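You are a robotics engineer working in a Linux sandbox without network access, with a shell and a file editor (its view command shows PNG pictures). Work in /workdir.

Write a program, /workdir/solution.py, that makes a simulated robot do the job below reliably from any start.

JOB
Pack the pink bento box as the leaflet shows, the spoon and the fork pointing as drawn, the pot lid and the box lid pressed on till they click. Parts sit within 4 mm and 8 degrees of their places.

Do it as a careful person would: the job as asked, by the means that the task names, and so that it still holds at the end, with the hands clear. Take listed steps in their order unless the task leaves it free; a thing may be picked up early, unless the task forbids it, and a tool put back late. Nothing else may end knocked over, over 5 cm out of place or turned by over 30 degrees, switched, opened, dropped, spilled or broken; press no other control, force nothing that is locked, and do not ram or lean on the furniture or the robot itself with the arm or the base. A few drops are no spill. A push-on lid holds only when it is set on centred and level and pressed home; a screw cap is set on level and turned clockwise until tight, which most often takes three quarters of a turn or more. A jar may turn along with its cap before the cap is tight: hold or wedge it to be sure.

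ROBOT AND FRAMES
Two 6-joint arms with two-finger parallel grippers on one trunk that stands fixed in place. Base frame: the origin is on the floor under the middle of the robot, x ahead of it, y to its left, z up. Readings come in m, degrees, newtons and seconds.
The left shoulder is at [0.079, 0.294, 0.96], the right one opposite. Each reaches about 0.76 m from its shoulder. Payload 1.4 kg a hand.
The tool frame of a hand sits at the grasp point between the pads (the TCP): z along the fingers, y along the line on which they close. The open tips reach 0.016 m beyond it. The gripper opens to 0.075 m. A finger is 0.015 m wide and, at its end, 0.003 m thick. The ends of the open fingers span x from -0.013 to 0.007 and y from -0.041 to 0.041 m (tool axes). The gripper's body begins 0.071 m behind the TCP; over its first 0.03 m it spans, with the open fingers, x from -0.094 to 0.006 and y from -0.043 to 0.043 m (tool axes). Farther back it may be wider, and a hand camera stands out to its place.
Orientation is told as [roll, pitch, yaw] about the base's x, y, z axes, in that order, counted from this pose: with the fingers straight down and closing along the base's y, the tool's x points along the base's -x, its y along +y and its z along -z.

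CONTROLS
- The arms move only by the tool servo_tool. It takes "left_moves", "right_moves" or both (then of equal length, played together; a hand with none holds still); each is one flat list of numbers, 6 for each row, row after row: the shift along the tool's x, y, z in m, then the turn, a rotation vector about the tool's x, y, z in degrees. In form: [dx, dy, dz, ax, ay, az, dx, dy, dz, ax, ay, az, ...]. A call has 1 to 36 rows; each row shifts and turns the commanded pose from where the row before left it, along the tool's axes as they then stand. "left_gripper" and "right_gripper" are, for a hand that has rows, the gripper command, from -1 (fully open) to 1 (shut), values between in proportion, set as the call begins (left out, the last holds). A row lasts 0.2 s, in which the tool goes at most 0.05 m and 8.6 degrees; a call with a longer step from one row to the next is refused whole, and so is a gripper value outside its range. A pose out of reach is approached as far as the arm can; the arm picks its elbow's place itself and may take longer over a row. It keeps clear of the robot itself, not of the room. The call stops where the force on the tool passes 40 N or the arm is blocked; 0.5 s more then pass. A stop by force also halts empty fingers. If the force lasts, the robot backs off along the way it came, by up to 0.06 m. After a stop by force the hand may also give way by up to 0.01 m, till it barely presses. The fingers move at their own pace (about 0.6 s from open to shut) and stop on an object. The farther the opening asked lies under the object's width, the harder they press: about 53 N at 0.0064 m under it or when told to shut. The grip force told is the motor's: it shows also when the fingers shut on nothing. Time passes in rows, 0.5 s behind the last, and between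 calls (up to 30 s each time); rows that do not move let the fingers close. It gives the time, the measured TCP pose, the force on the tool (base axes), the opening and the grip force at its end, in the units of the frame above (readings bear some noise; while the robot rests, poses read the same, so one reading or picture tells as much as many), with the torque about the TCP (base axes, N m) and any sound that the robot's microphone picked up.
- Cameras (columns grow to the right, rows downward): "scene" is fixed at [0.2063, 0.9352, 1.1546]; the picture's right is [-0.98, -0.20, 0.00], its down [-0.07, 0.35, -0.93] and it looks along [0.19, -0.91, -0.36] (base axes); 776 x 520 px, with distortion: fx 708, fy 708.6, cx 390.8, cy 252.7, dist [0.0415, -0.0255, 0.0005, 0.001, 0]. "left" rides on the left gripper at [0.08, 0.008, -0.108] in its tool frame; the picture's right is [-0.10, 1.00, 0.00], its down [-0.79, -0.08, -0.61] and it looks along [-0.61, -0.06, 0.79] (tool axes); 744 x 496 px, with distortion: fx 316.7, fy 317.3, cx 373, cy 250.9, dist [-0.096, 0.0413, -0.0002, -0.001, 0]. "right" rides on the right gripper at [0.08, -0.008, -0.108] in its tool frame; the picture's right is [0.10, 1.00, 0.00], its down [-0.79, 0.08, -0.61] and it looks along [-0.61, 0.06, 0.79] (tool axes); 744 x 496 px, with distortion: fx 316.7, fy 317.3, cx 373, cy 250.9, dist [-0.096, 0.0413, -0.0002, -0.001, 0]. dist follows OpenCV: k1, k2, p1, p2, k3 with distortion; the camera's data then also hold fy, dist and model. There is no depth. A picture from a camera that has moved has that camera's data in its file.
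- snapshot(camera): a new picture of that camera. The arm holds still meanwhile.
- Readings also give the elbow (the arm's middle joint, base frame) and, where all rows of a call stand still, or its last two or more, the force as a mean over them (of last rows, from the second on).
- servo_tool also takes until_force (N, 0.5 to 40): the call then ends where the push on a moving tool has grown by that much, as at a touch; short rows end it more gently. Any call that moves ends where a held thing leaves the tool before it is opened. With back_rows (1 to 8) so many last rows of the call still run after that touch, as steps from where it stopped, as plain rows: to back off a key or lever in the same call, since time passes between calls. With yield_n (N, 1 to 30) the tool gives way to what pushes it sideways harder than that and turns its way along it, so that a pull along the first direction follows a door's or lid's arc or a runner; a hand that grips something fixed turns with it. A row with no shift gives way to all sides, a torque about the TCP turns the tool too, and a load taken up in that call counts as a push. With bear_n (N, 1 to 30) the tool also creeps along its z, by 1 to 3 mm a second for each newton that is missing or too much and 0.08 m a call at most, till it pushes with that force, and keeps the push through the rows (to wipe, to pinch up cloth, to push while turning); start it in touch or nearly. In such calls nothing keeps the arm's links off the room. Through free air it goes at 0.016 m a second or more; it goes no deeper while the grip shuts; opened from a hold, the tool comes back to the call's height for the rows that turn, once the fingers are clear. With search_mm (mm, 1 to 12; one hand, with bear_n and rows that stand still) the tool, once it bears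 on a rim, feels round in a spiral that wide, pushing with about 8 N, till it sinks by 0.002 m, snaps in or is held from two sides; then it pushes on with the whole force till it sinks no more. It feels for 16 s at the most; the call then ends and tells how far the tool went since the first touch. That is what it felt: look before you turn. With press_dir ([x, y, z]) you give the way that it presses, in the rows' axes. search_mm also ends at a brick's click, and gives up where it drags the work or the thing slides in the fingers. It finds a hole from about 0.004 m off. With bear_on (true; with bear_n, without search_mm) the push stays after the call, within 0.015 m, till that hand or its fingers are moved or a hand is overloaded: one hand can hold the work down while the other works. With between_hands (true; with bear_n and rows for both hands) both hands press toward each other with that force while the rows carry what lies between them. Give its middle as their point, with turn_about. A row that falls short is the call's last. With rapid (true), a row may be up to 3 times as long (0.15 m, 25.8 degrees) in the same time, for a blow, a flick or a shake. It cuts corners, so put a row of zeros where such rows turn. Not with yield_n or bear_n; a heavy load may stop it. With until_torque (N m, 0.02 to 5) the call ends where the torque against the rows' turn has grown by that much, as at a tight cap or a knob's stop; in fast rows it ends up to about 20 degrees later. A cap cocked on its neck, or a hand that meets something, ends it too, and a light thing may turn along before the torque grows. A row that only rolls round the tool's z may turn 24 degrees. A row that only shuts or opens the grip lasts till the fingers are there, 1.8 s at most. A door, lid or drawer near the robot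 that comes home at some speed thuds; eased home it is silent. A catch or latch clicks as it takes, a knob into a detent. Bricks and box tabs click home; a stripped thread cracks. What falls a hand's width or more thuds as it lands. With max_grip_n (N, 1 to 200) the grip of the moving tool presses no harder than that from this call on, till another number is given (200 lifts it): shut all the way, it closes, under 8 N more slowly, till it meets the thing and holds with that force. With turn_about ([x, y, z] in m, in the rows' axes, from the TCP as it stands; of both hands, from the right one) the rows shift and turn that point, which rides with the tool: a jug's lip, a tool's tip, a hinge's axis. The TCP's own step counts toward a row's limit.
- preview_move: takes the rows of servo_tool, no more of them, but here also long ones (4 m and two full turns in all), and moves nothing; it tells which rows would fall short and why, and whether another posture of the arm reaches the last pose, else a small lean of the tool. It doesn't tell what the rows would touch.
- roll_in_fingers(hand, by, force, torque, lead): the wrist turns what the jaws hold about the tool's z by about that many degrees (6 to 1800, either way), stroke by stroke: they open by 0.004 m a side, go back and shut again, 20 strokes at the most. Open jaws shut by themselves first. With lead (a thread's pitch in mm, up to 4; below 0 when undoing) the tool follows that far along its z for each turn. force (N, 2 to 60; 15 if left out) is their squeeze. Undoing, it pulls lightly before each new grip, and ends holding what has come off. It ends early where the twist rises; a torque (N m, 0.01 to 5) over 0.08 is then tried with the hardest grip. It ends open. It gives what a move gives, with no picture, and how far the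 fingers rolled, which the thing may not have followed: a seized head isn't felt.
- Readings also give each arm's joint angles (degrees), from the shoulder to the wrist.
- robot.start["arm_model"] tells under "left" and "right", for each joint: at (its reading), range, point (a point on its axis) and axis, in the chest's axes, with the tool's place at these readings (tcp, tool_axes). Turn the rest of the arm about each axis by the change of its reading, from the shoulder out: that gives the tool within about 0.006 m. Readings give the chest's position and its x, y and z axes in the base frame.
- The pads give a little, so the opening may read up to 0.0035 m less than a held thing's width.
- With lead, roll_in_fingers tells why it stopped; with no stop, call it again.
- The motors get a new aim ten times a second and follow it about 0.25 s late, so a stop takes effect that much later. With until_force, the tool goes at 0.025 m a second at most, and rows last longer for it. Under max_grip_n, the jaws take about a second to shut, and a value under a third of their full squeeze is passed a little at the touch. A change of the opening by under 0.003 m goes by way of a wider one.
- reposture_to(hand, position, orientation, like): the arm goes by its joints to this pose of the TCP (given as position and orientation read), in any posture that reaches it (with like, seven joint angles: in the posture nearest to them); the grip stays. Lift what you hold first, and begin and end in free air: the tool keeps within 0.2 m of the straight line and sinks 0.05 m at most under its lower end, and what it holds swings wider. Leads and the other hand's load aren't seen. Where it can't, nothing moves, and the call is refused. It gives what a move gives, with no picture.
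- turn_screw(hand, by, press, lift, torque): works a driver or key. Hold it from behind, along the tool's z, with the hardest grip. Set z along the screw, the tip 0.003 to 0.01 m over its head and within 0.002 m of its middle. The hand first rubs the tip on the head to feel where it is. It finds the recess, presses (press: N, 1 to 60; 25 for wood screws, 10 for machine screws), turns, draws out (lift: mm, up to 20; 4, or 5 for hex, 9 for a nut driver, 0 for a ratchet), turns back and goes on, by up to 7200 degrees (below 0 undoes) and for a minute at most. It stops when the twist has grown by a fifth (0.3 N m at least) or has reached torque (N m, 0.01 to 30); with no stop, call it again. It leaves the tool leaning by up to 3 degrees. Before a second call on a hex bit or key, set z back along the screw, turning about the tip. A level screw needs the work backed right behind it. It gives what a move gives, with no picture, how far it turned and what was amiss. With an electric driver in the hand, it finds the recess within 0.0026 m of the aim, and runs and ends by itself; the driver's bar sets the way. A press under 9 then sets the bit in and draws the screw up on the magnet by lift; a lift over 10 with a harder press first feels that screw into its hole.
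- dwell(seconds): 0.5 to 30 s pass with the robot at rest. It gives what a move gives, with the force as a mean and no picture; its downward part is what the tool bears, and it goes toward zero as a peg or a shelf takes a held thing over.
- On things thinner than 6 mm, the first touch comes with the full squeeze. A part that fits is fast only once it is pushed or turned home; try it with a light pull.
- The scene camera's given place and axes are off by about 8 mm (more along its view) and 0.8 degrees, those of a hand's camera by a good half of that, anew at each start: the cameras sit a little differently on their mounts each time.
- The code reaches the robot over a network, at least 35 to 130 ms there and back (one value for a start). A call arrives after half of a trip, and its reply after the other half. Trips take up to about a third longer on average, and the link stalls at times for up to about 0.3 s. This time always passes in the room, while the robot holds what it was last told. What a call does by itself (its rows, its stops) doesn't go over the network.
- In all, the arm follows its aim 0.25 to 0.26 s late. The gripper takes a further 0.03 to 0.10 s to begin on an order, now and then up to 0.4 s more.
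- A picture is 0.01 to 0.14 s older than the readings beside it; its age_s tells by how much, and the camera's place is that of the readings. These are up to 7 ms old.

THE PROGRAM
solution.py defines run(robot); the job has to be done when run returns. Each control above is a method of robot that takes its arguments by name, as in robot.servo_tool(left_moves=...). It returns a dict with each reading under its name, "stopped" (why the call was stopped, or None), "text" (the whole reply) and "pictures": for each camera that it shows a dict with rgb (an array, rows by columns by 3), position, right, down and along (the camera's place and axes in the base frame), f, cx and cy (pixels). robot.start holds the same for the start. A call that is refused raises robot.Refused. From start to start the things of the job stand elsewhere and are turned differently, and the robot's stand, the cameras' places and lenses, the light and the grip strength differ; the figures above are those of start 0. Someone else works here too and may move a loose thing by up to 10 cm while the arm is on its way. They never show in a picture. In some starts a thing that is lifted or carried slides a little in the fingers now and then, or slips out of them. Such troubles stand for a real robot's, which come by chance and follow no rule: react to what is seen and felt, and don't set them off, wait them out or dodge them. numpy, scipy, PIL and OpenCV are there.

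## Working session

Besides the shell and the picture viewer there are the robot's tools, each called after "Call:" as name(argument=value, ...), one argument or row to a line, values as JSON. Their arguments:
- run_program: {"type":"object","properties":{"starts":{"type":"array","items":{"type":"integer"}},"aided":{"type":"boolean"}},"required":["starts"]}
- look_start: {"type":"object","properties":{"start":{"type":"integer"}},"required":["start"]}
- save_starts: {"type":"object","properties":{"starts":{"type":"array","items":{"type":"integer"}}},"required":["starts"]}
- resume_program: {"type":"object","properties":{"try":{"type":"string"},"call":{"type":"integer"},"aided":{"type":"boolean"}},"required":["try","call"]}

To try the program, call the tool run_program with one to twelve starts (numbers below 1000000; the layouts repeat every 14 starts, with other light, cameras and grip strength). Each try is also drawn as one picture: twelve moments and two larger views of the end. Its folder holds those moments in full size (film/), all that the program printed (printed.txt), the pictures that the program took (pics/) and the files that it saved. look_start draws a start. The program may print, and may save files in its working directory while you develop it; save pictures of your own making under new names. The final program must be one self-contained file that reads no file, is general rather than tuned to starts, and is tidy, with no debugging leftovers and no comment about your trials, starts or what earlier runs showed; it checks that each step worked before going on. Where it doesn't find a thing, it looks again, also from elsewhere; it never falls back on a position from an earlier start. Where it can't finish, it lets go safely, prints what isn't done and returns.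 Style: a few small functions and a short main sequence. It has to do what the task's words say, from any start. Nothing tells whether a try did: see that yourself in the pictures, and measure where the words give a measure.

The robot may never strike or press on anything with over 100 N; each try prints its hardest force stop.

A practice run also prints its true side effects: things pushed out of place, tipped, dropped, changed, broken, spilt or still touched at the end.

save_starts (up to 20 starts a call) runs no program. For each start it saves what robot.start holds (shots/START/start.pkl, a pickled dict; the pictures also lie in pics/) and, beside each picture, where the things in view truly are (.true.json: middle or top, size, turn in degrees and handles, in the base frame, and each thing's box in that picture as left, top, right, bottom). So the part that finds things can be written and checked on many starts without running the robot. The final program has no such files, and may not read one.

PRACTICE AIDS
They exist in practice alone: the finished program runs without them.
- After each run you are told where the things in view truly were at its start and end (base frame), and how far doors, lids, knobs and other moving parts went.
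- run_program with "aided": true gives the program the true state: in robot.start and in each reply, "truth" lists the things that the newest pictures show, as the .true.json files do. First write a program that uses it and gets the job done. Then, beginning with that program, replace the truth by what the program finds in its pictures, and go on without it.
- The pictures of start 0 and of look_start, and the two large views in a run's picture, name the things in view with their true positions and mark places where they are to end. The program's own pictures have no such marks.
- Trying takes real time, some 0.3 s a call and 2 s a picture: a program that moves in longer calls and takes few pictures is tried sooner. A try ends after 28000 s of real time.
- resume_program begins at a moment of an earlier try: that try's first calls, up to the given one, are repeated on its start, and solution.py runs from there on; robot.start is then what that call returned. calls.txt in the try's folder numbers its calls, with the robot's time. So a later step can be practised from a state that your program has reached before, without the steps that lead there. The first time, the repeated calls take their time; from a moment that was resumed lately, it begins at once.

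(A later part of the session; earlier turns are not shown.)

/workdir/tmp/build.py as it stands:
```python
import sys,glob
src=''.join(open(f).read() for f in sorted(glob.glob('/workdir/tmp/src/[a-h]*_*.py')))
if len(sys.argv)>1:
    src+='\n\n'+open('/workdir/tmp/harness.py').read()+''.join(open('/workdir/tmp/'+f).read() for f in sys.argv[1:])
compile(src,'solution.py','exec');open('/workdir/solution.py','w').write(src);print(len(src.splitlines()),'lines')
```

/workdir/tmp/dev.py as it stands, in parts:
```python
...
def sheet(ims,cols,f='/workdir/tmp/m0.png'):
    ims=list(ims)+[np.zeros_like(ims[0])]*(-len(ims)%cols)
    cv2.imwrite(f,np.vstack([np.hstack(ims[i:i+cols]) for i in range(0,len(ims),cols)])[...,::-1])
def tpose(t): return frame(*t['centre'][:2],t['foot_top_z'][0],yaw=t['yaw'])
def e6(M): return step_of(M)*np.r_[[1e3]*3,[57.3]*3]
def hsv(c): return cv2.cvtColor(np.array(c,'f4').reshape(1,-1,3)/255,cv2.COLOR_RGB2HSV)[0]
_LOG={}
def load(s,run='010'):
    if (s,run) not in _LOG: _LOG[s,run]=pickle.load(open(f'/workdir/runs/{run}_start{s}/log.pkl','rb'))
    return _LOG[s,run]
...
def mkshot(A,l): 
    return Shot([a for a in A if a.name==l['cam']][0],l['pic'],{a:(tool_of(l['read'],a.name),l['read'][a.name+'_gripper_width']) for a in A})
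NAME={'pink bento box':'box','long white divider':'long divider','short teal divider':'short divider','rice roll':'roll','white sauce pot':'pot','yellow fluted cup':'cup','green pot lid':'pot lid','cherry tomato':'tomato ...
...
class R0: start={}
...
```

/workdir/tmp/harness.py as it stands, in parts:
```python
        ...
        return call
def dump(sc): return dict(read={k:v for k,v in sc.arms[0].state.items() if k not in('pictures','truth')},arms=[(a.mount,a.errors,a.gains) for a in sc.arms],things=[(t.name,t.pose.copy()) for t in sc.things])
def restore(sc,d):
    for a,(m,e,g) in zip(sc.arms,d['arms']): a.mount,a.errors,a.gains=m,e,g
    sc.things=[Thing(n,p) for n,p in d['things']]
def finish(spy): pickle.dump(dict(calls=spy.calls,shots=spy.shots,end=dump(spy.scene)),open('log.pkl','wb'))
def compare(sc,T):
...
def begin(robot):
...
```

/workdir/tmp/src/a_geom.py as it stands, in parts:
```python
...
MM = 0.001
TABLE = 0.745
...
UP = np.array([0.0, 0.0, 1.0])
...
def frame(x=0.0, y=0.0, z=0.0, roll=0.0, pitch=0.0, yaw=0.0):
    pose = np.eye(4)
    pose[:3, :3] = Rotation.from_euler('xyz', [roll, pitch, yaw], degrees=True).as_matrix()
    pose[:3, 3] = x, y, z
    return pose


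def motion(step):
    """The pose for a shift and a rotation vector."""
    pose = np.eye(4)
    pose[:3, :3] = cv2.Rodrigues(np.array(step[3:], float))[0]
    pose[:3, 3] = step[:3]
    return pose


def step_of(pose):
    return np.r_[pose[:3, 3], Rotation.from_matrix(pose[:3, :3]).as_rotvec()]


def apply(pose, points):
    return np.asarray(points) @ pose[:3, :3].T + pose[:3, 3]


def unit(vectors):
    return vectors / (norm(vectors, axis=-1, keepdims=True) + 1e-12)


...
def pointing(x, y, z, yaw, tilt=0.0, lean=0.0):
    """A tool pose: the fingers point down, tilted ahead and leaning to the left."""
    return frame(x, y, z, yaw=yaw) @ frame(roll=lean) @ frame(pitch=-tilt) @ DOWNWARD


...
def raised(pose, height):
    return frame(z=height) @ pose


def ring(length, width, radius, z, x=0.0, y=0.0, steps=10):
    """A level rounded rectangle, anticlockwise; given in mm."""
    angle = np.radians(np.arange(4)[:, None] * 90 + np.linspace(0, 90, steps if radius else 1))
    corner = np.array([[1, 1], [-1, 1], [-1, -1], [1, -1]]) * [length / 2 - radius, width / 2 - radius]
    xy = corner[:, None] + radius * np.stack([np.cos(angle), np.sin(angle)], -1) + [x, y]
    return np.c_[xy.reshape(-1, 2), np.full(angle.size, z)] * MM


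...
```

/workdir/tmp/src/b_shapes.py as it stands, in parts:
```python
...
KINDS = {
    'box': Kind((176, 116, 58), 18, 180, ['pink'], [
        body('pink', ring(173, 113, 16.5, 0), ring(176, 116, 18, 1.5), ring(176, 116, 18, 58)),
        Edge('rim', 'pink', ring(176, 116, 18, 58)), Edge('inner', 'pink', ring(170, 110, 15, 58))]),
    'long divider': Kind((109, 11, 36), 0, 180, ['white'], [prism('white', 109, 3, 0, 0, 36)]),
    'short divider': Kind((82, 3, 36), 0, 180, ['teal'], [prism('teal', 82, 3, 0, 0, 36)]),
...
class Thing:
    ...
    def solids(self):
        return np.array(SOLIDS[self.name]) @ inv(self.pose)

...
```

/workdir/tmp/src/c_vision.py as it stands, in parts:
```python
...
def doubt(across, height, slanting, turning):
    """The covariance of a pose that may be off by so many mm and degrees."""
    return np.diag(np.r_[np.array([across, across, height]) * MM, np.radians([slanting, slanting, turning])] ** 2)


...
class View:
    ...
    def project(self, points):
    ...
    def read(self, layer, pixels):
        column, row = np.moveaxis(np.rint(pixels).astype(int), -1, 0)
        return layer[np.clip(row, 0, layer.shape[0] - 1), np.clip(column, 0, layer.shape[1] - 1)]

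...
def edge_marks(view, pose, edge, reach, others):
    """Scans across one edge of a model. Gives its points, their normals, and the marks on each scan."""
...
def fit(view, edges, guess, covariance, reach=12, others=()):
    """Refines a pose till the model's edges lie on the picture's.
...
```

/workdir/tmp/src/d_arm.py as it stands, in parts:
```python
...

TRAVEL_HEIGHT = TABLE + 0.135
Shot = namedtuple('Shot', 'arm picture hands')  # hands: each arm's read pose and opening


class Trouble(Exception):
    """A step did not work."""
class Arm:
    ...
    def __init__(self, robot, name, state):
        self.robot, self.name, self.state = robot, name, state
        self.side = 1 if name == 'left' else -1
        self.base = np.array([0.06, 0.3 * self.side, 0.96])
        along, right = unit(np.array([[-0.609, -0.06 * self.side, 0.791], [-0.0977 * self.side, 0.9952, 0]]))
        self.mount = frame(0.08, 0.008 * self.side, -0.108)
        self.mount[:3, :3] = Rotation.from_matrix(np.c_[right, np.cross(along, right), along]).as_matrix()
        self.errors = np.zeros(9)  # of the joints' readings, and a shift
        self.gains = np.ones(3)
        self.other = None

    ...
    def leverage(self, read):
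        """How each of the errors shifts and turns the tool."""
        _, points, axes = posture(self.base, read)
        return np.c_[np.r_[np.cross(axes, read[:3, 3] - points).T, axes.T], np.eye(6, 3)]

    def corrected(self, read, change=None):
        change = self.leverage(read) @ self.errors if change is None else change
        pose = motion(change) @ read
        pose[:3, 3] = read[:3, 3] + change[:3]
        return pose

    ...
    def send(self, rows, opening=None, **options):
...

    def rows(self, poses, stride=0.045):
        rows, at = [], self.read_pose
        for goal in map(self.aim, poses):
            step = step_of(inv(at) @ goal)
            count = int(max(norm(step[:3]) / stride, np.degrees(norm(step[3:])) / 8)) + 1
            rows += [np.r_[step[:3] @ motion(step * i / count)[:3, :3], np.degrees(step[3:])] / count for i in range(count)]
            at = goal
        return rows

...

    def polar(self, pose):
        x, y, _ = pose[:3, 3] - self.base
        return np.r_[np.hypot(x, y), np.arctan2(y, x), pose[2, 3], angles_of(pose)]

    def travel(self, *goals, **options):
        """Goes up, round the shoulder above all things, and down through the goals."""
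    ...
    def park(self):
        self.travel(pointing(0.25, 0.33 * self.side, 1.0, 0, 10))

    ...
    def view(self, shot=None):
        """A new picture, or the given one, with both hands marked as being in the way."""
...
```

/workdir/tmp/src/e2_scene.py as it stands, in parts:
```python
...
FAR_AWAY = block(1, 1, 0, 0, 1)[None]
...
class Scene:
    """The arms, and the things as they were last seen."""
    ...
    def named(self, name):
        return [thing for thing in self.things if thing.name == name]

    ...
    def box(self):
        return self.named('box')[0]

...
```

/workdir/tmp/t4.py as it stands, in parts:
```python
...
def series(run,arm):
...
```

Call:
resume_program(
  try="013_start14",
  call=44,
  aided=false,
)

```text
start 14: the program ran to its end; ended at 521 s after 343 calls; force stops 1, the hardest at 40 N; side effects: none; picture: runs/016_start14/film.png
truly, at the start (base frame, m): pink bento box middle [0.475, -0.067, 0.774], turned 86.0 degrees; long white divider middle [0.444, 0.418, 0.763], turned -107.0 degrees; short teal divider middle [0.586, 0.117, 0.767], turned -90.0 degrees; rice roll middle [0.534, 0.285, 0.763], turned -167.0 degrees; rice roll middle [0.342, 0.009, 0.759], turned -5.0 degrees; rice roll middle [0.458, 0.294, 0.763], turned 10.0 degrees; rice roll middle [0.364, 0.384, 0.759], turned -59.0 degrees; yellow fluted cup middle [0.601, -0.126, 0.756], turned 22.0 degrees; cherry tomato middle [0.506, 0.129, 0.761], turned -4.0 degrees; white sauce pot middle [0.638, 0.232, 0.755], turned 172.0 degrees; cream cutlery deck middle [0.398, -0.317, 0.757], turned -90.0 degrees; blue baby spoon middle [0.344, -0.1, 0.751], turned -99.0 degrees; orange baby fork middle [0.544, -0.443, 0.755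], turned -180.0 degrees; green pot lid middle [0.628, -0.002, 0.753], turned 130.0 degrees; teal bento lid middle [0.544, -0.317, 0.762], turned -90.0 degrees; blue tray middle [0.471, 0.185, 0.752], turned -90.0 degrees
truly, at the end (base frame, m): pink bento box middle [0.482, -0.027, 0.774], turned -179.0 degrees; long white divider middle [0.444, 0.418, 0.763], turned -107.0 degrees; short teal divider middle [0.587, 0.117, 0.767], turned -90.0 degrees; rice roll middle [0.534, 0.285, 0.763], turned -167.0 degrees; rice roll middle [0.342, 0.009, 0.759], turned -5.0 degrees; rice roll middle [0.458, 0.294, 0.763], turned 10.0 degrees; rice roll middle [0.364, 0.384, 0.759], turned -59.0 degrees; yellow fluted cup middle [0.601, -0.126, 0.756], turned 22.0 degrees; cherry tomato middle [0.507, 0.129, 0.761], turned -4.0 degrees; white sauce pot middle [0.638, 0.232, 0.755], turned 172.0 degrees; cream cutlery deck middle [0.398, -0.317, 0.757], turned -90.0 degrees; blue baby spoon middle [0.344, -0.1, 0.751], turned -99.0 degrees; orange baby fork middle [0.544, -0.443, 0.755], turned -180.0 degrees; green pot lid middle [0.628, -0.002, 0.753], turned 130.0 degrees; teal bento lid middle [0.544, -0.317, 0.762], turned -90.0 degrees; blue tray middle [0.471, 0.185, 0.752], turned -90.0 degrees
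resumed /workdir/runs/015_start14/cp_44.pkl 96.2 96.2
[('A', 45), ('B', 113), ('C', 145), ('D', 161), ('E', 177), ('F', 184), ('G', 191), ('A', 200), ('B', 268), ('C', 300), ('D', 316), ('E', 332), ('F', 339), ('G', 346), ('P', 354)]
```

```bash
cd /workdir/tmp; rm -f m0.png; cat > t5.py <<'E'
from t4 import *
im=np.full((640,1500,3),255,'u1')
for r,(arm,M) in enumerate((('left',[45,113,145,161,177,184,191,198]),('right',[200,268,300,316,332,339,346,353]))):
    S=series('016_start14',arm)
    for j in range(6):
        c0=[x for x in S if x['n']==M[0]][0];c0=c0['q'][j]+c0['lag'][j];sc=[130,45,45,70,70,70][j]
        o=np.array([125+250*j,160+320*r]);cv2.line(im,tuple(o-[120,0]),tuple(o+[120,0]),(200,200,200));
        for d in(-1,-.5,.5,1): cv2.line(im,tuple(o+[-120,int(d*100)]),tuple(o+[120,int(d*100)]),(235,235,235))
        for k,col in enumerate(((0,0,255),(0,160,0),(255,0,0),(0,0,0))):
            P=np.array([[(x['q'][j]+x['lag'][j]-c0)*sc,-x['lag'][j]*100] for x in S if M[k]<x['n']<=M[k+1]])+o
            if k<1: cv2.polylines(im,[P.astype('i4')],False,col,1,cv2.LINE_AA)
            for p in P: cv2.circle(im,tuple(p.astype(int)),2,col,-1)
    for k,t in((4,'E'),(5,'F'),(6,'G')):
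        X=np.array([x['lag'] for x in S if M[k]<x['n']<=M[k+1]]);print(arm,t,X.mean(0),X.std(0))
cv2.imwrite('m0.png',im)
S=series('016_start14','left')
for x in S:
    if x['n']>354 and x['n']<374: print(x['n'],x['T'][:3,3]*1e3,x['r']['left_mean force'],x['lag'],x['tau'],x['r']['stopped'] or '')
E
python t5.py | sed 's/  */ /g'
```

```text
left E [ 0.18 1.4 1.77 -1.26 -0.78 0.38] [0.05 0.18 0.16 0.08 0.13 0.1 ]
left F [ 0.23 1.45 1.66 -1.21 -0.81 0.42] [0.09 0.24 0.17 0.14 0.07 0.11]
left G [ 0.2 1.57 1.88 -1.23 -0.82 0.44] [0.08 0.21 0.27 0.13 0.06 0.11]
right E [-0.13 1.13 -0.51 0.19 -0.52 0.45] [0.07 0.16 0.25 0.17 0.09 0.06]
right F [-0.14 1.1 -0.4 0.12 -0.44 0.48] [0.05 0.29 0.2 0.17 0.07 0.09]
right G [-0.1 1.04 -0.4 -0.05 -0.45 0.43] [0.06 0.18 0.3 0.25 0.07 0.04]Traceback (most recent call last):
  File "/workdir/tmp/t5.py", line 18, in <module>
    if x['n']>354 and x['n']<374: print(x['n'],x['T'][:3,3]*1e3,x['r']['left_mean force'],x['lag'],x['tau'],x['r']['stopped'] or '')
                                                                ~~~~~~^^^^^^^^^^^^^^^^^^^
KeyError: 'left_mean force'
```

```bash
cd /workdir/tmp; sed -i "s/x\['r'\]\['left_mean force'\]/x['r'].get('left_mean force',x['r']['left_contact_force'])/" t5.py; python t5.py | sed 's/  */ /g' | tail -19
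```

```text
355 [419.7 140.8 791.1] [-0.9, 0.1, 1.9] [-0.15 -0.23 1.39 -1.64 -0.32 -0.28] [-0.14 -0.48 -0.03 0.23 -0.07 0.03] 
356 [420.1 140.2 786. ] [0.1, 0.2, 0.68] [-0.12 -0.13 1.57 -1.71 -0.33 -0.25] [ 0.1 -0.06 0.03 0.06 0. -0.01] 
357 [419. 140.3 780.3] [-0.05, 0.56, 0.85] [-0.07 -0.14 1.39 -1.67 -0.4 -0.19] [-0.03 -0.44 -0.22 0.01 -0.03 0.05] 
358 [418.9 140.2 775.7] [0.46, 0.13, 0.61] [-0.12 -0.24 1.35 -1.69 -0.3 -0.24] [ 0.22 -0.24 -0.07 0.04 0.09 0.03] 
359 [418.6 139.7 771. ] [0.15, 0.23, 0.64] [-0.06 -0.3 1.34 -1.75 -0.31 -0.18] [-0.19 -0.19 -0.22 -0.07 -0.08 -0.01] 
360 [418.5 139.9 765.4] [0.06, 0.34, 0.53] [-0.11 -0.25 1.26 -1.62 -0.3 -0.23] [ 0.04 -0.37 -0.13 0.02 -0.02 0.04] 
361 [418.8 139.3 764. ] [-0.7, 0.79, 4.5] [-0.02 -0.74 1.49 -2.29 -0.46 -0.14] [ 0.27 -1.33 -0.2 0.38 0.09 0.07] 
362 [418.8 139.3 763.8] [-1.32, 0.95, 8.07] [-0.04 -1.47 1.65 -3.18 -0.45 -0.17] [ 0.06 -2.79 -1.42 -0.05 -0. -0. ] 
363 [418.8 139.2 763.5] [-2.73, 1.43, 11.13] [-0.06 -2.2 1.81 -4.06 -0.44 -0.19] [ 0.01 -3.25 -0.85 0.58 -0. 0.03] 
364 [418.8 139.4 763.4] [-4.05, 1.91, 14.0] [-0.11 -2.98 1.91 -4.95 -0.43 -0.24] [-0.07 -4.2 -1.1 0.69 -0.01 0.09] 
365 [418.8 139.4 763.1] [-5.39, 2.4, 16.96] [-0.1 -3.71 2.06 -5.86 -0.52 -0.22] [ 0.19 -5.2 -1.35 0.89 0.1 0.12] 
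366 [418.8 139.4 762.9] [-5.91, 2.9, 20.9] [-0.13 -4.5 2.14 -6.72 -0.51 -0.25] [-0.25 -6.5 -2.06 0.82 -0.1 0.06] 
367 [418.7 139.4 762.4] [-7.83, 3.67, 24.28] [-0.16 -5.26 2.16 -7.51 -0.51 -0.27] [ 0.02 -6.77 -1.19 1.58 0.02 0.13] 
368 [418.8 139.4 762. ] [-9.46, 4.43, 28.53] [-0.18 -6.08 2.1 -8.15 -0.51 -0.4 ] [-0.07 -8.57 -2.16 1.47 -0.04 0.1 ] 
369 [418.3 139.5 760.5] [-9.97, 4.4, 31.3] [ 0.03 -6.59 2.32 -9.2 -1.03 -0.36] [-0.03 -9.35 -1.96 1.91 0.05 0.19] 
370 [417.4 140. 758.1] [-11.79, 5.0, 33.44] [ 0.02 -7.1 2.25 -9.9 -1.11 -0.43] [-0.11 -9.74 -2.07 1.98 0.04 0.11] 
371 [418.5 143.2 764.4] [-13.78, 4.97, 36.75] [0. 0. 0. 0. 0. 0.] [-0.08 -0.58 -0.3 0.01 0.02 -0.01] stopped in row 3 (left hand): the force on the tool passed its limit at 40 N (the readings are from after the stop); the commanded pose is now the measured one
372 [421.9 141.8 765.1] [0.86, -0.22, 0.06] [-0.02 0.66 -0.26 1.81 0.06 -0.03] [-0.39 -0.16 -0.26 -0.15 -0.14 -0.03] 
373 [419. 142.8 764.9] [0.21, -0.09, -1.09] [-0.03 1.28 -0.58 2.06 0.22 0.04] [-0.08 0.15 -0.33 -0.32 -0.02 -0.01] 
```

View /workdir/tmp/m0.png

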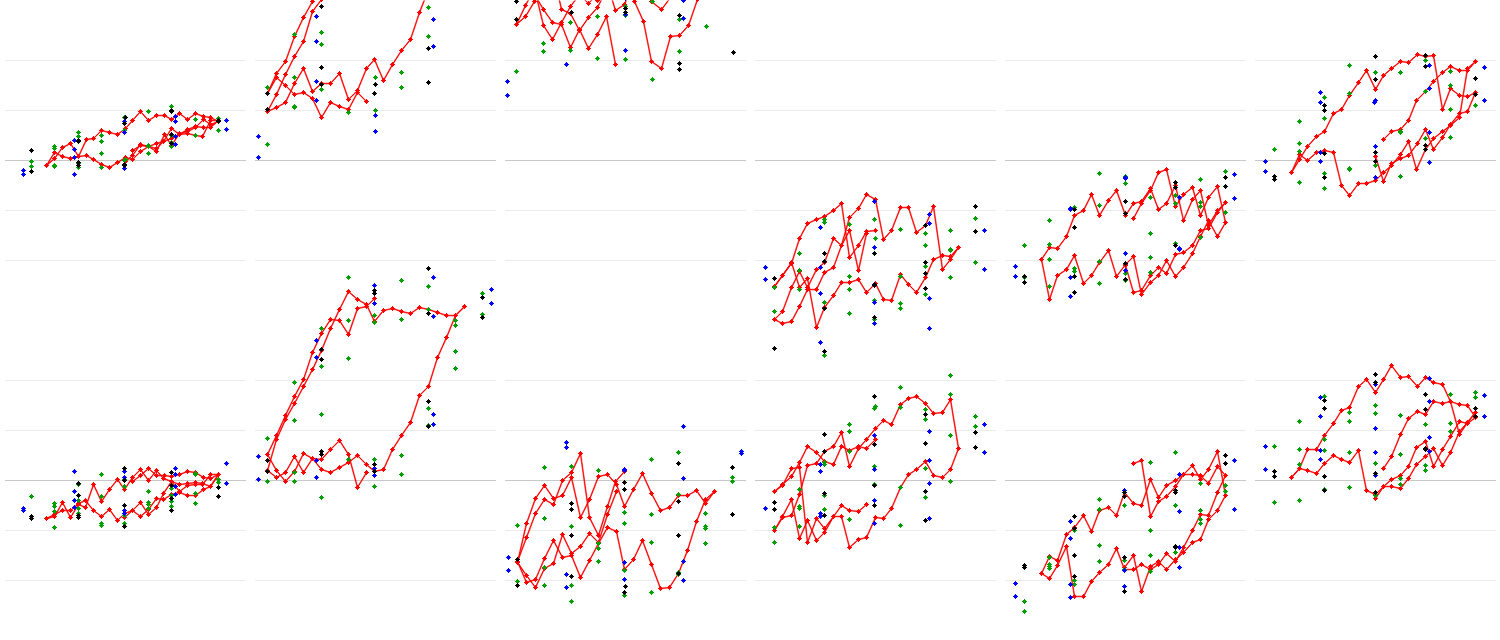

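```bash
cd /workdir/tmp; cat > t5.py <<'E'
from t4 import *
S=[x for x in series('016_start14','right') if 200<=x['n']<=345]
J=np.array([x['r']['right_joint angles'] for x in S]);Q=np.array([x['q'] for x in S]);Lg=np.array([x['lag'] for x in S])
np.set_printoptions(precision=1,linewidth=400)
print('model-reading sd',np.round((Q[:,2]-J[:,3]).std(),3),np.round((Q[:,1]+J[:,1]).std(),3))
for j in(1,2,3):
    print('j',j+1,'dq ',' '.join(f'{v:.0f}' for v in np.diff(Q[:69,j])*10))
    print('j',j+1,'lag',' '.join(f'{v:.0f}' for v in (Lg[1:69,j]-Lg[:,j].mean())*10))
for j in(1,2,3):
    print('j',j+1,'dq ',' '.join(f'{v:.0f}' for v in np.diff(Q[68:133,j])*10))
    print('j',j+1,'lag',' '.join(f'{v:.0f}' for v in (Lg[69:133,j]-Lg[:,j].mean())*10))
E
python t5.py
```

```text
model-reading sd 0.056 0.04
j 2 dq  -3 -1 -5 -3 -1 -1 -2 -1 -4 -0 -1 -3 -1 0 0 0 0 0 -0 0 0 3 2 4 1 2 2 2 1 2 2 2 2 1 -1 0 0 1 -1 1 -1 -1 0 -2 -3 -3 -1 -2 -1 -2 -3 -3 -0 -1 -3 -4 0 0 0 0 -1 0 1 2 3 -1 2 1
j 2 lag -9 -10 -7 -5 -6 -7 -7 -9 -7 -9 -9 -8 -5 -3 -2 0 2 4 6 8 9 9 8 6 8 8 8 7 8 8 7 7 7 8 7 5 3 0 -1 -4 -5 -6 -8 -8 -8 -7 -8 -8 -9 -8 -7 -7 -9 -10 -8 -7 -5 -3 -1 1 3 5 7 7 5 8 8 9
j 3 dq  -1 0 1 -3 -1 -1 -4 1 -2 -0 -3 -3 -2 -1 1 3 2 0 6 0 -0 2 3 4 0 0 4 4 2 1 2 1 3 1 -1 0 1 0 -1 -2 -4 -4 -0 -1 -6 -2 -0 -0 -0 -4 -2 -4 -0 0 -2 -4 -0 -0 1 2 -0 1 0 8 4 -1 -0 1
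j 3 lag 3 1 -2 -1 -2 -3 -1 -4 -4 -6 -5 -4 0 3 4 3 3 5 1 3 5 5 4 2 4 5 3 1 2 3 3 3 2 3 3 0 -3 -5 -6 -6 -4 -2 -3 -4 -1 -0 -2 -3 -5 -3 -3 -2 -3 -5 -6 -4 -1 1 3 2 4 5 7 1 -1 2 4 5
j 4 dq  1 -1 -1 -2 -0 0 -0 -3 1 -5 0 0 -0 1 -1 -2 1 0 1 -0 5 -1 0 0 0 2 -1 1 1 2 2 1 -0 6 1 -0 -1 -3 -0 -1 0 1 -0 -1 1 -1 -0 -4 -1 -0 -2 1 -9 -1 1 -1 1 0 -0 -0 2 2 1 -1 2 1 1 0
j 4 lag -3 -4 -4 -3 -4 -6 -7 -5 -7 -3 -4 -6 -5 -4 -2 1 1 2 3 4 1 2 3 4 5 5 7 7 8 7 6 6 7 2 0 -1 -0 1 0 -0 -2 -4 -5 -5 -7 -7 -8 -4 -4 -6 -5 -7 0 0 -1 -2 -1 -1 1 3 2 1 1 3 2 3 2 3
j 2 dq  0 -0 -0 -9 0 1 1 10 3 7 10 5 -1 -0 -1 -5 -9 -2 -8 -6 -0 1 1 6 6 5 7 3 -0 -0 -1 -6 -13 -13 1 8 12 16 -1 -8 -13 -13 1 8 14 10 -0 -8 -13 -11 1 6 14 10 -2 -5 -14 -10 1 5 9 17 -1 -8
j 2 lag 3 -3 -9 -5 0 6 11 7 11 10 6 7 2 -4 -9 -10 -7 -11 -9 -9 -3 2 7 6 7 8 7 9 4 -2 -7 -7 -7 -7 5 10 11 8 -4 -9 -9 -9 3 8 7 10 -3 -8 -7 -7 4 10 7 9 -1 -9 -7 -9 3 9 12 7 -4 -8
j 3 dq  1 -2 -8 -10 0 12 0 10 1 5 12 3 0 -3 -4 -6 -9 -2 -8 -6 -0 1 14 3 5 4 9 1 -1 -2 -9 -3 -13 -13 1 15 9 16 -2 -11 -12 -16 1 16 14 10 -0 -15 -15 -10 7 9 14 9 -5 -6 -14 -11 4 11 9 17 -6 -11
j 3 lag -2 -6 -4 -0 6 -0 6 1 7 7 1 4 -2 -5 -7 -7 -4 -8 -6 -6 1 6 -2 0 1 3 -0 5 -0 -5 -2 -5 -5 -5 8 6 10 7 -4 -5 -6 -3 8 6 5 7 -6 -4 -1 -3 2 4 2 6 -1 -7 -5 -6 2 4 6 1 -5 -6
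j 4 dq  -2 1 -2 -0 -0 -1 1 1 4 5 1 7 -3 -0 -2 -4 -0 -5 -2 -4 -0 1 -0 2 1 6 0 8 3 -2 -1 -9 -3 -9 3 5 10 7 -1 -10 -7 -8 4 8 4 7 -2 -4 -8 -8 -0 3 9 10 0 -11 -6 -6 2 7 7 6 -1 -6
j 4 lag 2 -2 -4 -7 -3 1 4 7 6 5 8 5 4 0 -2 -1 -5 -4 -6 -6 -2 1 5 6 8 6 10 6 -1 -3 -5 1 -4 -4 1 4 1 2 -5 -3 -4 -4 0 0 4 5 -1 -5 -4 -4 4 7 6 2 -5 -1 -2 -3 2 3 3 4 -2 -3
```

```bash
cd /workdir/tmp; rm -f m0.png; cat >> dev.py <<'E'
def runlog(run):
    if run not in _LOG: _LOG[run]=pickle.load(open(glob.glob(f'/workdir/runs/{run}*/log.pkl')[0],'rb'))
    return _LOG[run]
def replay(run,n):
    l=[s for s in runlog(run)['shots'] if s['n']==n][0];sc=Scene(R0)
    for a,(m,e,g) in zip(sc.arms,l['arms']): a.mount,a.errors,a.gains=m,e,g
    sc.arms[0].state.update(l['read']);sc.things=[Thing(n,p) for n,p in l['things']];shot=mkshot(sc.arms,l)
    return sc,shot.arm,shot.arm.view(shot),l
def overlay(v,items,scale=1):
    im=cv2.resize(np.clip(v.rgb,0,255).astype('u1'),None,fx=scale,fy=scale,interpolation=cv2.INTER_CUBIC)
    for pose,edges,others in items:
        for e in edges:
            for u in (v.project(apply(pose,edge_marks(v,pose,e,2,others)[0]))+.5)*scale-.5: cv2.circle(im,(int(u[0]*8),int(u[1]*8)),5,(0,255,0) if e.colour not in('green','teal') else (255,0,255),-1,cv2.LINE_AA,3)
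    return np.ascontiguousarray(im[::-1,::-1])
def showfits(run,ns,cols=2,scale=1,box=None):
    ims=[]
    for n in ns:
        sc,a,v,l=replay(run,n);items=[]
        for name,g,f,things in l.get('fits',[])[:2]:
            oth=[np.concatenate([FAR_AWAY]+[Thing(m,p).solids() for m,p in things if not(m==name and norm(p[:3,3]-g[:3,3])<.02)])];items.append((f[0],KINDS[name].edges,oth))
        im=overlay(v,items,scale)
        if box: im=np.ascontiguousarray(im[int(box[1]*scale):int(box[3]*scale),int(box[0]*scale):int(box[2]*scale)])
        cv2.putText(im,f"{n} "+' '.join(f'{x[0]} {x[2][1]:.2f}' for x in l.get('fits',[])[:2]),(5,20),0,.6,(255,255,255),2);ims.append(im)
    sheet(ims,cols)
E
python -c "
from dev import *
showfits('015',[54,59,82,85,211,229],2,1.5,(120,130,620,496))"
```

```text
(no output)
```

View /workdir/tmp/m0.png

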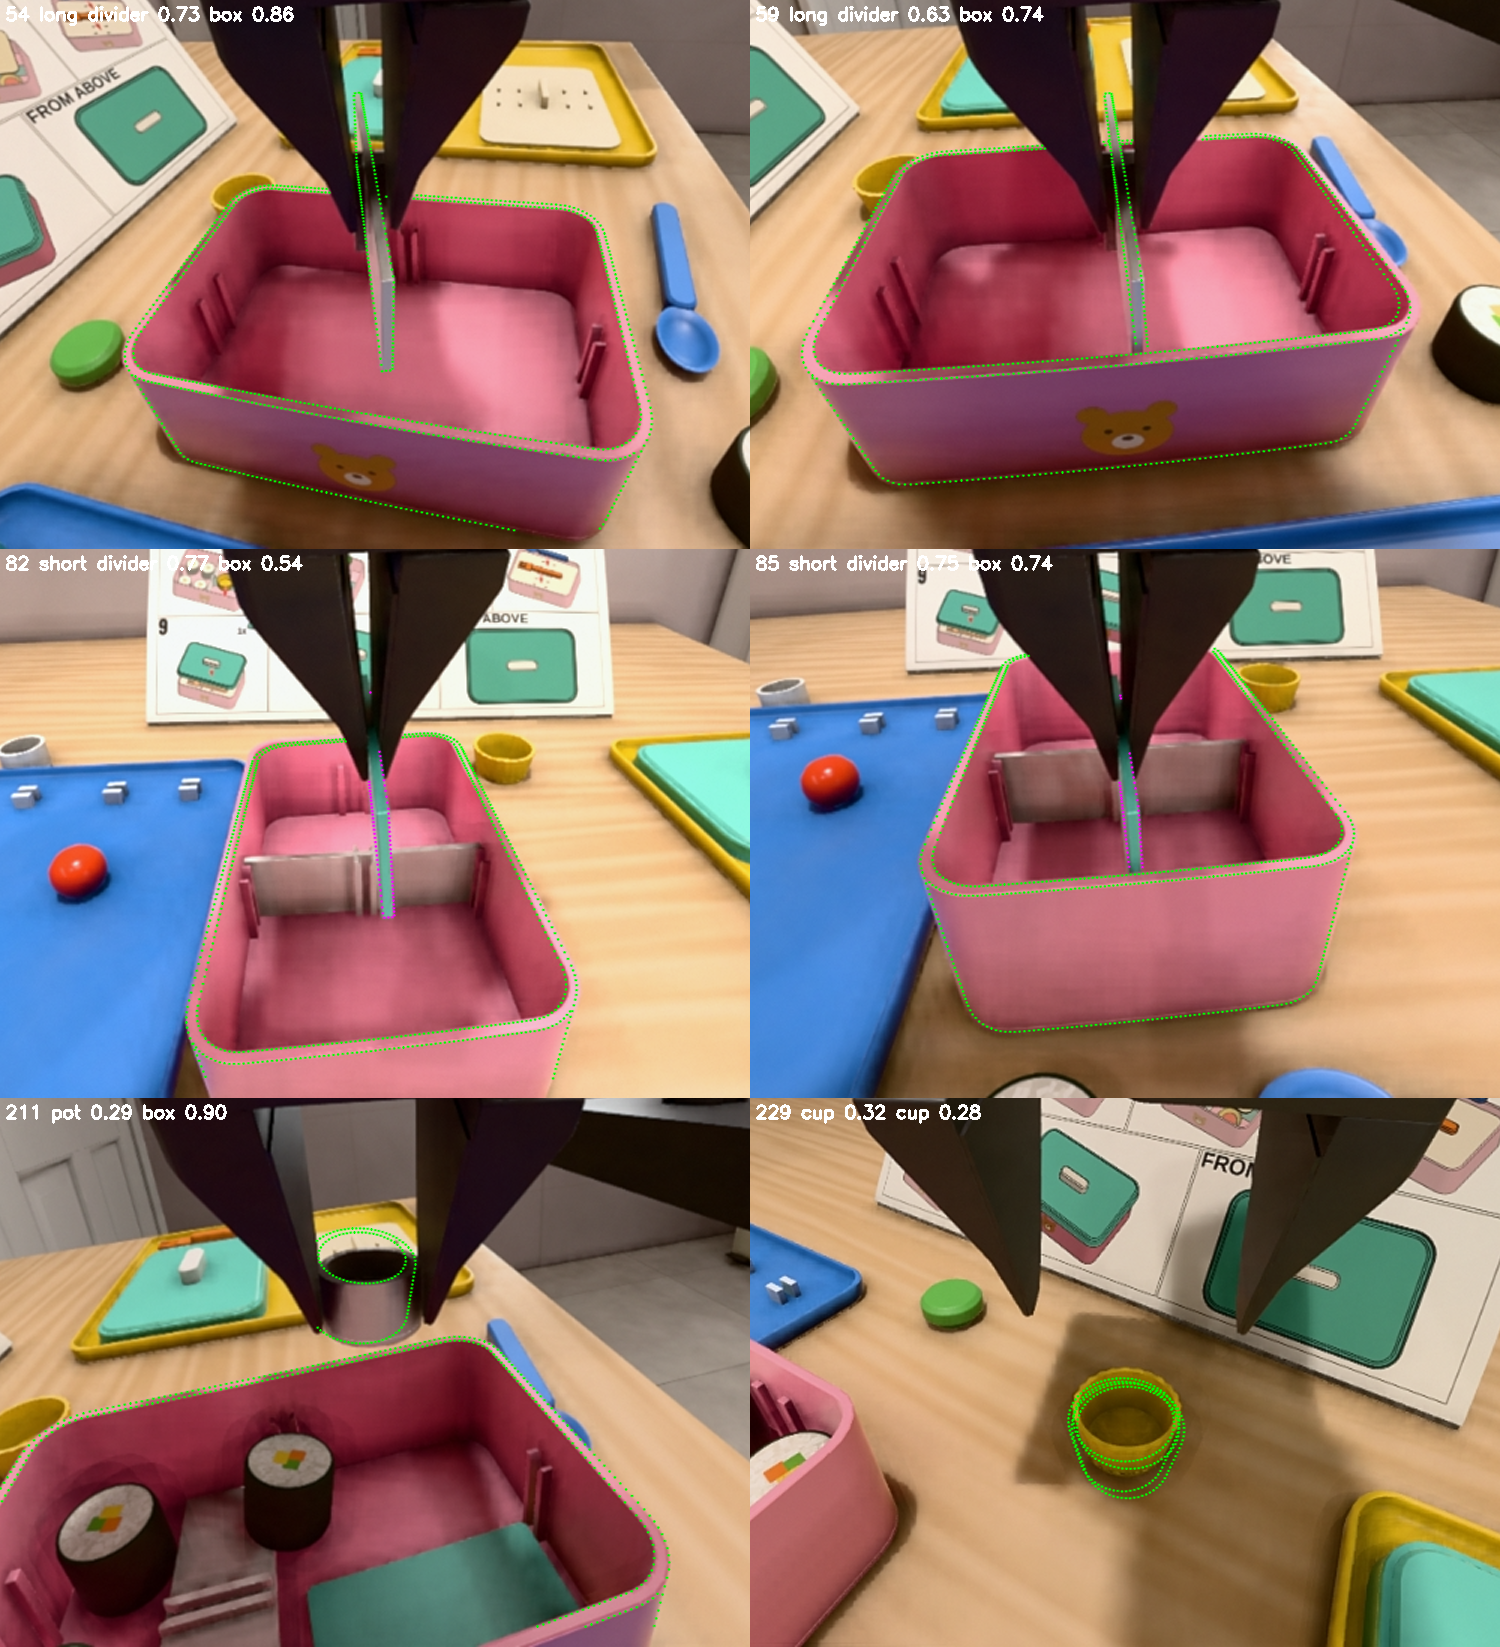

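```bash
cd /workdir/tmp; python - <<'E'
p='/workdir/tmp/src/d_arm.py';s=open(p).read()
a=s.index("    def rows(self");b=s.index("    def polar(")
s=s[:a]+'''    def joint_step(self, start, end):
        change = np.r_[(end - start)[:3, 3], step_of(end @ inv(start))[3:]]
        return np.linalg.lstsq(self.leverage(start)[:, :6], change, 1e-3)[0]

    def command(self, read):
        """What to command for the joints to come to rest at a pose."""
        return self.corrected(read, self.leverage(read)[:, :6] @ self.trail)

    def follow(self, *poses, stride=0.045, touching=False, push=0, **options):
        """Moves in straight lines, allowing for the joints' friction; tells whether nothing stopped it.

        Where it may be touching something, a miss is not taken for a drift. It ends pushing down by so many N.
        """
        reached = self.read_pose
        commands = [self.command(reached)]
        for goal in map(self.aim, poses):
            load = -push * self.leverage(goal)[2, :6] / STIFFNESS
            self.trail = FRICTION * np.clip((self.joint_step(reached, goal) + load) / (0.3 * FRICTION), -1, 1)
            commands += [self.command(reached)] * (len(poses) == 1)
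            self.trail += load
            commands.append(self.command(goal))
            reached = goal
        rows = []
        for start, end in zip(commands, commands[1:]):
            step = step_of(inv(start) @ end)
            count = int(max(norm(step[:3]) / stride, np.degrees(norm(step[3:])) / 8)) + 1
            rows += [np.r_[step[:3] @ motion(step * i / count)[:3, :3], np.degrees(step[3:])] / count for i in range(count)]
        done = self.send(rows, **options)
        miss = self.joint_step(self.read_pose, reached)
        self.trail = done * (self.trail + (miss if touching or push else GAIN[0] * np.clip(miss, -FRICTION, FRICTION)))
        return done

'''+s[b:]
s=s.replace("        self.gains = np.ones(3)\n","        self.trail = np.zeros(6)  # how far the joints are behind their commands\n        self.gains = np.ones(3)\n")
s=s.replace("TRAVEL_HEIGHT = TABLE + 0.135\n","TRAVEL_HEIGHT = TABLE + 0.135\nGAIN = [0.4]\nFRICTION = np.radians([0.12, 0.78, 0.4, 0.4, 0.3, 0.35])  # how far a moving joint trails its command\nSTIFFNESS = np.array([80, 80, 80, 10, 10, 10])  # N m a radian\n")
open(p,'w').write(s)
p='/workdir/tmp/harness.py';s=open(p).read()
s=s.replace("things=[(t.name,t.pose.copy())","trail=[a.trail.copy() for a in sc.arms],things=[(t.name,t.pose.copy())").replace("    sc.things=[Thing(n,p) for n,p in d['things']]","    sc.things=[Thing(n,p) for n,p in d['things']]\n    for a,t in zip(sc.arms,d.get('trail',[])): a.trail=t")
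open(p,'w').write(s)
E
cat > x4.py <<'E'
def run(robot):
    sc,ex=begin(robot);rng=np.random.default_rng(0)
    try:
        for a,G in((sc.arms[0],pointing(.48,0,.84,-90,20)),(sc.arms[0],pointing(.43,0,.84,0,35)),(sc.arms[1],pointing(.46,-.03,.84,0,12))):
            out=unit((G[:3,3]-a.base)*[1,1,0]);R=np.array([out,np.cross(UP,out),UP])
            for gain in(.2,.6):
                GAIN[0]=gain;E=[]
                for k in range(3):
                    a.travel(pointing(.4,.15*a.side,.88,0,20),opening=0);a.travel(raised(G,.07));g=frame(*rng.uniform(-.004,.004,2))@G;e=[]
                    for h in(60,45,30,18,10,5,2,0,6,14,40):
                        a.follow(raised(g,h*MM));e.append(R@(a.pose-raised(g,h*MM))[:3,3]*1e3)
                    E.append(e)
                E=np.array(E);print(a.name,gain)
                for e in E: print('  rad',*[f'{v:4.1f}' for v in e[:,0]],'| z',*[f'{v:2.0f}' for v in e[:,2]],'| tan',f'{abs(e[:,1]).max():.1f} {e[1:,1].std():.1f}')
            a.park()
    finally: finish(SPY)
E
python build.py x4.py
```

```text
1175 lines
```

Call:
resume_program(
  try="013_start14",
  call=44,
  aided=false,
)

```text
start 14: the program ran to its end; ended at 413 s after 237 calls; force stops 0; side effects: none; picture: runs/017_start14/film.png
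truly, at the start (base frame, m): pink bento box middle [0.475, -0.067, 0.774], turned 86.0 degrees; long white divider middle [0.444, 0.418, 0.763], turned -107.0 degrees; short teal divider middle [0.586, 0.117, 0.767], turned -90.0 degrees; rice roll middle [0.534, 0.285, 0.763], turned -167.0 degrees; rice roll middle [0.342, 0.009, 0.759], turned -5.0 degrees; rice roll middle [0.458, 0.294, 0.763], turned 10.0 degrees; rice roll middle [0.364, 0.384, 0.759], turned -59.0 degrees; yellow fluted cup middle [0.601, -0.126, 0.756], turned 22.0 degrees; cherry tomato middle [0.506, 0.129, 0.761], turned -4.0 degrees; white sauce pot middle [0.638, 0.232, 0.755], turned 172.0 degrees; cream cutlery deck middle [0.398, -0.317, 0.757], turned -90.0 degrees; blue baby spoon middle [0.344, -0.1, 0.751], turned -99.0 degrees; orange baby fork middle [0.544, -0.443, 0.755], turned -180.0 degrees; green pot lid middle [0.628, -0.002, 0.753], turned 130.0 degrees; teal bento lid middle [0.544, -0.317, 0.762], turned -90.0 degrees; blue tray middle [0.471, 0.185, 0.752], turned -90.0 degrees
truly, at the end (base frame, m): pink bento box middle [0.482, -0.027, 0.774], turned -179.0 degrees; long white divider middle [0.444, 0.418, 0.763], turned -107.0 degrees; short teal divider middle [0.586, 0.117, 0.767], turned -90.0 degrees; rice roll middle [0.534, 0.285, 0.763], turned -167.0 degrees; rice roll middle [0.342, 0.009, 0.759], turned -5.0 degrees; rice roll middle [0.458, 0.294, 0.763], turned 10.0 degrees; rice roll middle [0.364, 0.384, 0.759], turned -59.0 degrees; yellow fluted cup middle [0.601, -0.126, 0.756], turned 22.0 degrees; cherry tomato middle [0.506, 0.129, 0.761], turned -4.0 degrees; white sauce pot middle [0.638, 0.232, 0.755], turned 172.0 degrees; cream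 cutlery deck middle [0.398, -0.317, 0.757], turned -90.0 degrees; blue baby spoon middle [0.344, -0.1, 0.751], turned -99.0 degrees; orange baby fork middle [0.544, -0.443, 0.755], turned -180.0 degrees; green pot lid middle [0.628, -0.002, 0.753], turned 130.0 degrees; teal bento lid middle [0.544, -0.317, 0.762], turned -90.0 degrees; yellow tray middle [0.471, -0.345, 0.751], turned -90.0 degrees
resumed /workdir/runs/015_start14/cp_44.pkl 96.2 96.2
left 0.2
  rad  0.4  0.9 -0.8  1.6  0.4 -0.6 -0.9  0.6 -2.7  1.1 -0.3 | z -7  2 -2  6  1 -0  2 -1 -4  3  2 | tan 1.0 0.6
  rad  1.5 -1.5  0.6 -0.9  0.5  2.1  0.6 -1.3 -4.1  2.2 -1.6 | z -6  3  2 -2  2  2  2 -3 -4  4 -5 | tan 1.5 0.9
  rad  0.2  0.6  2.6  1.0  1.8 -3.1  1.8 -1.5 -4.2 -0.3 -0.6 | z -2  2  6  4  2 -5 -1 -4 -5 -1  1 | tan 2.0 0.8
left 0.6
  rad  3.1 -1.6 -0.3  0.1  1.4  1.3  0.7  1.3 -0.7 -4.6  0.8 | z  2 -4 -0 -1  2  2  1  3 -3 -5  1 | tan 0.9 0.5
  rad  1.4  2.0 -2.2  0.7  0.1 -0.1  1.8 -0.1 -3.7  1.1 -0.1 | z -3  1 -2  5  2  2  4 -1 -4  4 -4 | tan 1.6 0.6
  rad  5.3 -5.4  3.2 -3.2 -0.3  1.7  1.5  0.3 -0.6  1.4 -2.1 | z  5 -13  9 -9 -2  1 -0  2  1  3 -7 | tan 2.2 0.4
left 0.2
  rad  0.1  1.8 -0.0 -0.6  1.5 -0.9 -0.1 -0.6 -1.4  1.4  0.1 | z -3  1  0  0  1  0 -1 -1 -3  3 -1 | tan 1.0 0.6
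  rad  1.0 -0.1 -0.5 -0.2  0.4  0.3  0.2 -0.0 -2.5 -0.2  0.6 | z -2  2  0  1  0 -0 -0  1 -5  0  2 | tan 0.6 0.3
  rad  1.0  0.2 -1.0 -0.6  0.9  0.2  0.6  0.4 -3.3  0.9 -0.1 | z  0  1 -0  1 -1  1  0 -1 -5  1  2 | tan 1.2 0.6
left 0.6
  rad -0.8 -0.6  1.0  0.2  0.8 -0.2 -1.4  0.5 -1.8 -0.0  0.9 | z  0 -0  1 -1  0 -1 -1  1 -3  0  1 | tan 1.7 0.6
  rad  0.6  0.1  0.7  0.2 -0.1 -1.5 -0.5  0.0 -2.5 -0.2  0.2 | z  0  0  0 -1 -0 -2  0  1 -4  0  0 | tan 1.0 0.5
  rad -0.1  0.1 -0.6  0.1  0.2 -0.6  0.3 -0.5 -1.2 -0.4 -1.2 | z  1 -1  3 -0 -1 -1  0  1 -2 -1 -0 | tan 2.1 0.7
right 0.2
  rad -1.7 -1.4 -0.2  0.1  1.1  0.5  0.0 -1.0 -0.7 -0.7  0.2 | z -3 -4  0  1  1  2 -0 -2 -1 -2  1 | tan 1.4 0.9
  rad -1.1  0.3 -0.1 -1.6  0.7  1.5  0.6 -1.0 -0.1 -0.3 -0.9 | z -5 -1 -0 -2  3  1  1 -2  2 -3 -3 | tan 1.5 0.7
  rad -1.5 -0.7  2.2  2.3 -2.9 -2.6  0.6  1.5 -1.4 -0.1  0.1 | z -5 -4  2  4 -2 -1 -0  1 -4  0  0 | tan 1.1 0.5
right 0.6
  rad -0.6  0.0  0.3 -2.4 -0.1  2.6  0.7  0.6 -2.3 -1.3  0.7 | z  2  2  1 -3  1  3 -1 -1 -2 -2  1 | tan 1.0 0.4
  rad -0.2 -0.3  0.5  1.1 -0.5 -0.3 -0.4  1.7 -2.5  1.1 -2.2 | z -3 -0  2  1 -1  0  2  2 -3  2 -6 | tan 0.6 0.3
  rad  0.1 -0.6  0.3 -0.3  1.4 -2.5  0.2  0.6 -1.2 -0.0 -0.4 | z  1  2  3 -1  2 -4  1 -1 -1  1 -2 | tan 1.2 0.5
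```

```bash
cd /workdir/tmp; cat > t5.py <<'E'
from dev import *
L=runlog('015')
def others(things,name,g): return [np.concatenate([FAR_AWAY]+[Thing(m,p).solids() for m,p in things if not(m==name and norm(p[:3,3]-g[:3,3])<.02) and norm(p[:2,3]-g[:2,3])<.25])]
for l in L['shots']:
    for name,g,f,things in l.get('fits',[]):
        if name!='box': continue
        sc,a,v,_=replay('015',l['n']);oth=others(things,name,g);E=KINDS['box'].edges;t0=time.time()
        r=[]
        for cov in(doubt(5,2,.7,3),doubt(6,4,1.5,3)):
            f1=fit(v,E,g,cov,24,oth);f2=fit(v,E,f1.pose,cov,12,oth)
            f3=max([fit(v,E,f2.pose@frame(x,y,z),cov,6,oth) for x,y,z in np.r_[np.eye(3),-np.eye(3)]*.003]+[f2],key=lambda f:f.score)
            r+=[f1,f2,f3]
        t=[t for t in l['truth'] if NAME[t['name']]=='box'][0];e=e6(inv(tpose(t))@r[-1].pose)
        print(l['n'],a.name[0],f'{f[1]:.2f} |',*[f'{x.score:.2f}' for x in r],e.round(1),e6(inv(r[2].pose)@r[-1].pose)[:3].round(1))
E
python t5.py | sed 's/  */ /g'; python - <<'E'
import sys;sys.path.insert(0,'/workdir/tmp')
from dev import *
sc,a,v,l=replay('015',229);c=sc.named('cup')[0];u=v.project(c.pose[:3,3]+[0,0,.015]).astype(int)
print(hsv(v.rgb[u[1],u[0]-60:u[0]+60:6]).T.round(2))
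E
```

```text
54 l 0.86 | 0.86 0.86 0.86 0.86 0.86 0.86 [-0. -0.4 2.6 0.7 -0.1 -0.6] [ 0. -0. 0.]
59 l 0.74 | 0.74 0.74 0.74 0.74 0.74 0.74 [-3.1 -0.3 1.6 0.9 -0.2 0.3] [ 0. -0. 0.]
73 l 0.45 | 0.64 0.64 0.65 0.63 0.63 0.65 [0.1 0.1 0.7 0.4 2.6 0.2] [-0.1 0. -0.1]
82 l 0.54 | 0.54 0.55 0.55 0.54 0.54 0.54 [-1.3 2.3 0.7 1.8 -0.4 -1.4] [ 0.2 -0.1 0.1]
85 l 0.74 | 0.74 0.74 0.74 0.74 0.74 0.74 [-1.6 1.6 3.3 0.5 0.7 -0.6] [ 0.1 -0. -0. ]
96 l 0.66 | 0.66 0.67 0.67 0.67 0.68 0.68 [-0.8 -1.4 1.7 0.9 -0.9 -0.3] [-0. -0. 0.1]
106 r 0.85 | 0.85 0.85 0.85 0.85 0.85 0.85 [-1. 0.6 3.9 -1.1 -0.2 -0.2] [-0. 0. -0.]
123 r 0.94 | 0.94 0.94 0.95 0.94 0.94 0.95 [ 0.8 1.3 3.8 -0.5 -0.3 -0.3] [-0. -0. -0.]
133 l 0.67 | 0.67 0.67 0.67 0.67 0.67 0.67 [-0.2 2.1 -0.8 0.2 -1. -1. ] [ 0. 0. -0.]
143 l 0.70 | 0.70 0.70 0.70 0.70 0.70 0.70 [ 0.5 0.9 1.7 0.9 -0. -0.5] [-0. -0. 0.]
152 l 0.95 | 0.95 0.95 0.95 0.95 0.95 0.95 [-2.8 -1.4 2.5 0.3 0.4 -0.3] [ 0. 0. -0.]
168 l 0.63 | 0.63 0.62 0.64 0.63 0.63 0.63 [-0.3 0.6 -0.1 1. 2.5 -0.1] [-0.3 0.1 -0.4]
178 l 0.82 | 0.82 0.82 0.84 0.83 0.84 0.84 [-2.2 -2.6 2. 0.4 0.7 -0.8] [ 0. -0. -0.1]
197 l 0.70 | 0.69 0.70 0.70 0.70 0.70 0.70 [ 0.8 0.3 2.1 0.8 -0.1 -0.6] [ 0. -0. 0.]
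211 l 0.90 | 0.90 0.90 0.90 0.90 0.90 0.90 [-1.1 0.2 1.9 0.5 -0.1 -0.5] [ 0. 0. -0.]
226 l 0.43 | 0.68 0.68 0.68 0.68 0.68 0.69 [-3.9 -1.3 1. 1.1 -1. -0. ] [ 0. -0. 0.]
235 r 0.84 | 0.95 0.96 0.96 0.96 0.96 0.96 [ 0. 2.4 4. 0.2 -0.1 -0.2] [-0. -0. 0.]
250 l 0.91 | 0.91 0.91 0.91 0.91 0.91 0.91 [-1.4 1.6 2.3 0.3 -0.1 -0.4] [ 0. 0. -0.]
260 l 0.79 | 0.79 0.79 0.79 0.79 0.79 0.79 [-3.5 -0.1 1.3 1.2 -1.1 -0.6] [ 0. -0. 0.]
269 l 0.76 | 0.76 0.76 0.77 0.76 0.76 0.77 [-2. 4.2 0.5 1.1 -0.5 -0.9] [ 0. -0. 0.]
284 l 0.70 | 0.70 0.70 0.70 0.70 0.70 0.70 [-2.7 0.3 0.9 1.1 -0.9 0.3] [-0. 0. -0.]
[[33.52 33.62 34.14 34.16 34.67 46.15 40.42 44.03 43.78 43.5  42.53 42.86 42.72 42.94 44.47 45.93 34.77 32.8  31.94 31.95]
 [ 0.63  0.61  0.64  0.62  0.7   0.91  1.    1.    1.    1.    1.    0.98  0.99  1.    0.98  0.93  0.74  0.67  0.64  0.6 ]
 [ 0.46  0.47  0.43  0.44  0.37  0.62  0.3   0.3   0.35  0.36  0.38  0.37  0.35  0.31  0.32  0.6   0.35  0.41  0.44  0.48]]
```

```bash
cd /workdir/tmp; rm -f m0.png; cat > t6.py <<'E'
from dev import *
ims=[]
for n in (82,168):
    sc,a,v,l=replay('015',n);name,g,f,things=[x for x in l['fits'] if x[0]=='box'][0]
    c=v.project(apply(f[0],ring(176,116,0,58)));print(c.round(0).tolist(),v.focal,v.centre,v.dist)
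    lo=np.maximum(np.vstack([c,v.project(apply(f[0],ring(176,116,0,0)))]).min(0)-8,0).astype(int)
    im=overlay(v,[(f[0],KINDS['box'].edges,[FAR_AWAY])],3)[::-1,::-1];im=im[lo[1]*3:lo[1]*3+900,lo[0]*3:lo[0]*3+1000][::-1,::-1];ims.append(cv2.copyMakeBorder(np.ascontiguousarray(im),0,900-im.shape[0],0,1000-im.shape[1],0))
sheet(ims,2)
E
python t6.py
```

```text
[[224.0, 50.0], [321.0, 244.0], [452.0, 235.0], [510.0, 18.0]] [316.7 317.3] [373.  250.9] [-0.1   0.04 -0.   -0.    0.  ]
[[222.0, 166.0], [391.0, 285.0], [501.0, 218.0], [341.0, 24.0]] [316.7 317.3] [373.  250.9] [-0.1   0.04 -0.   -0.    0.  ]
```

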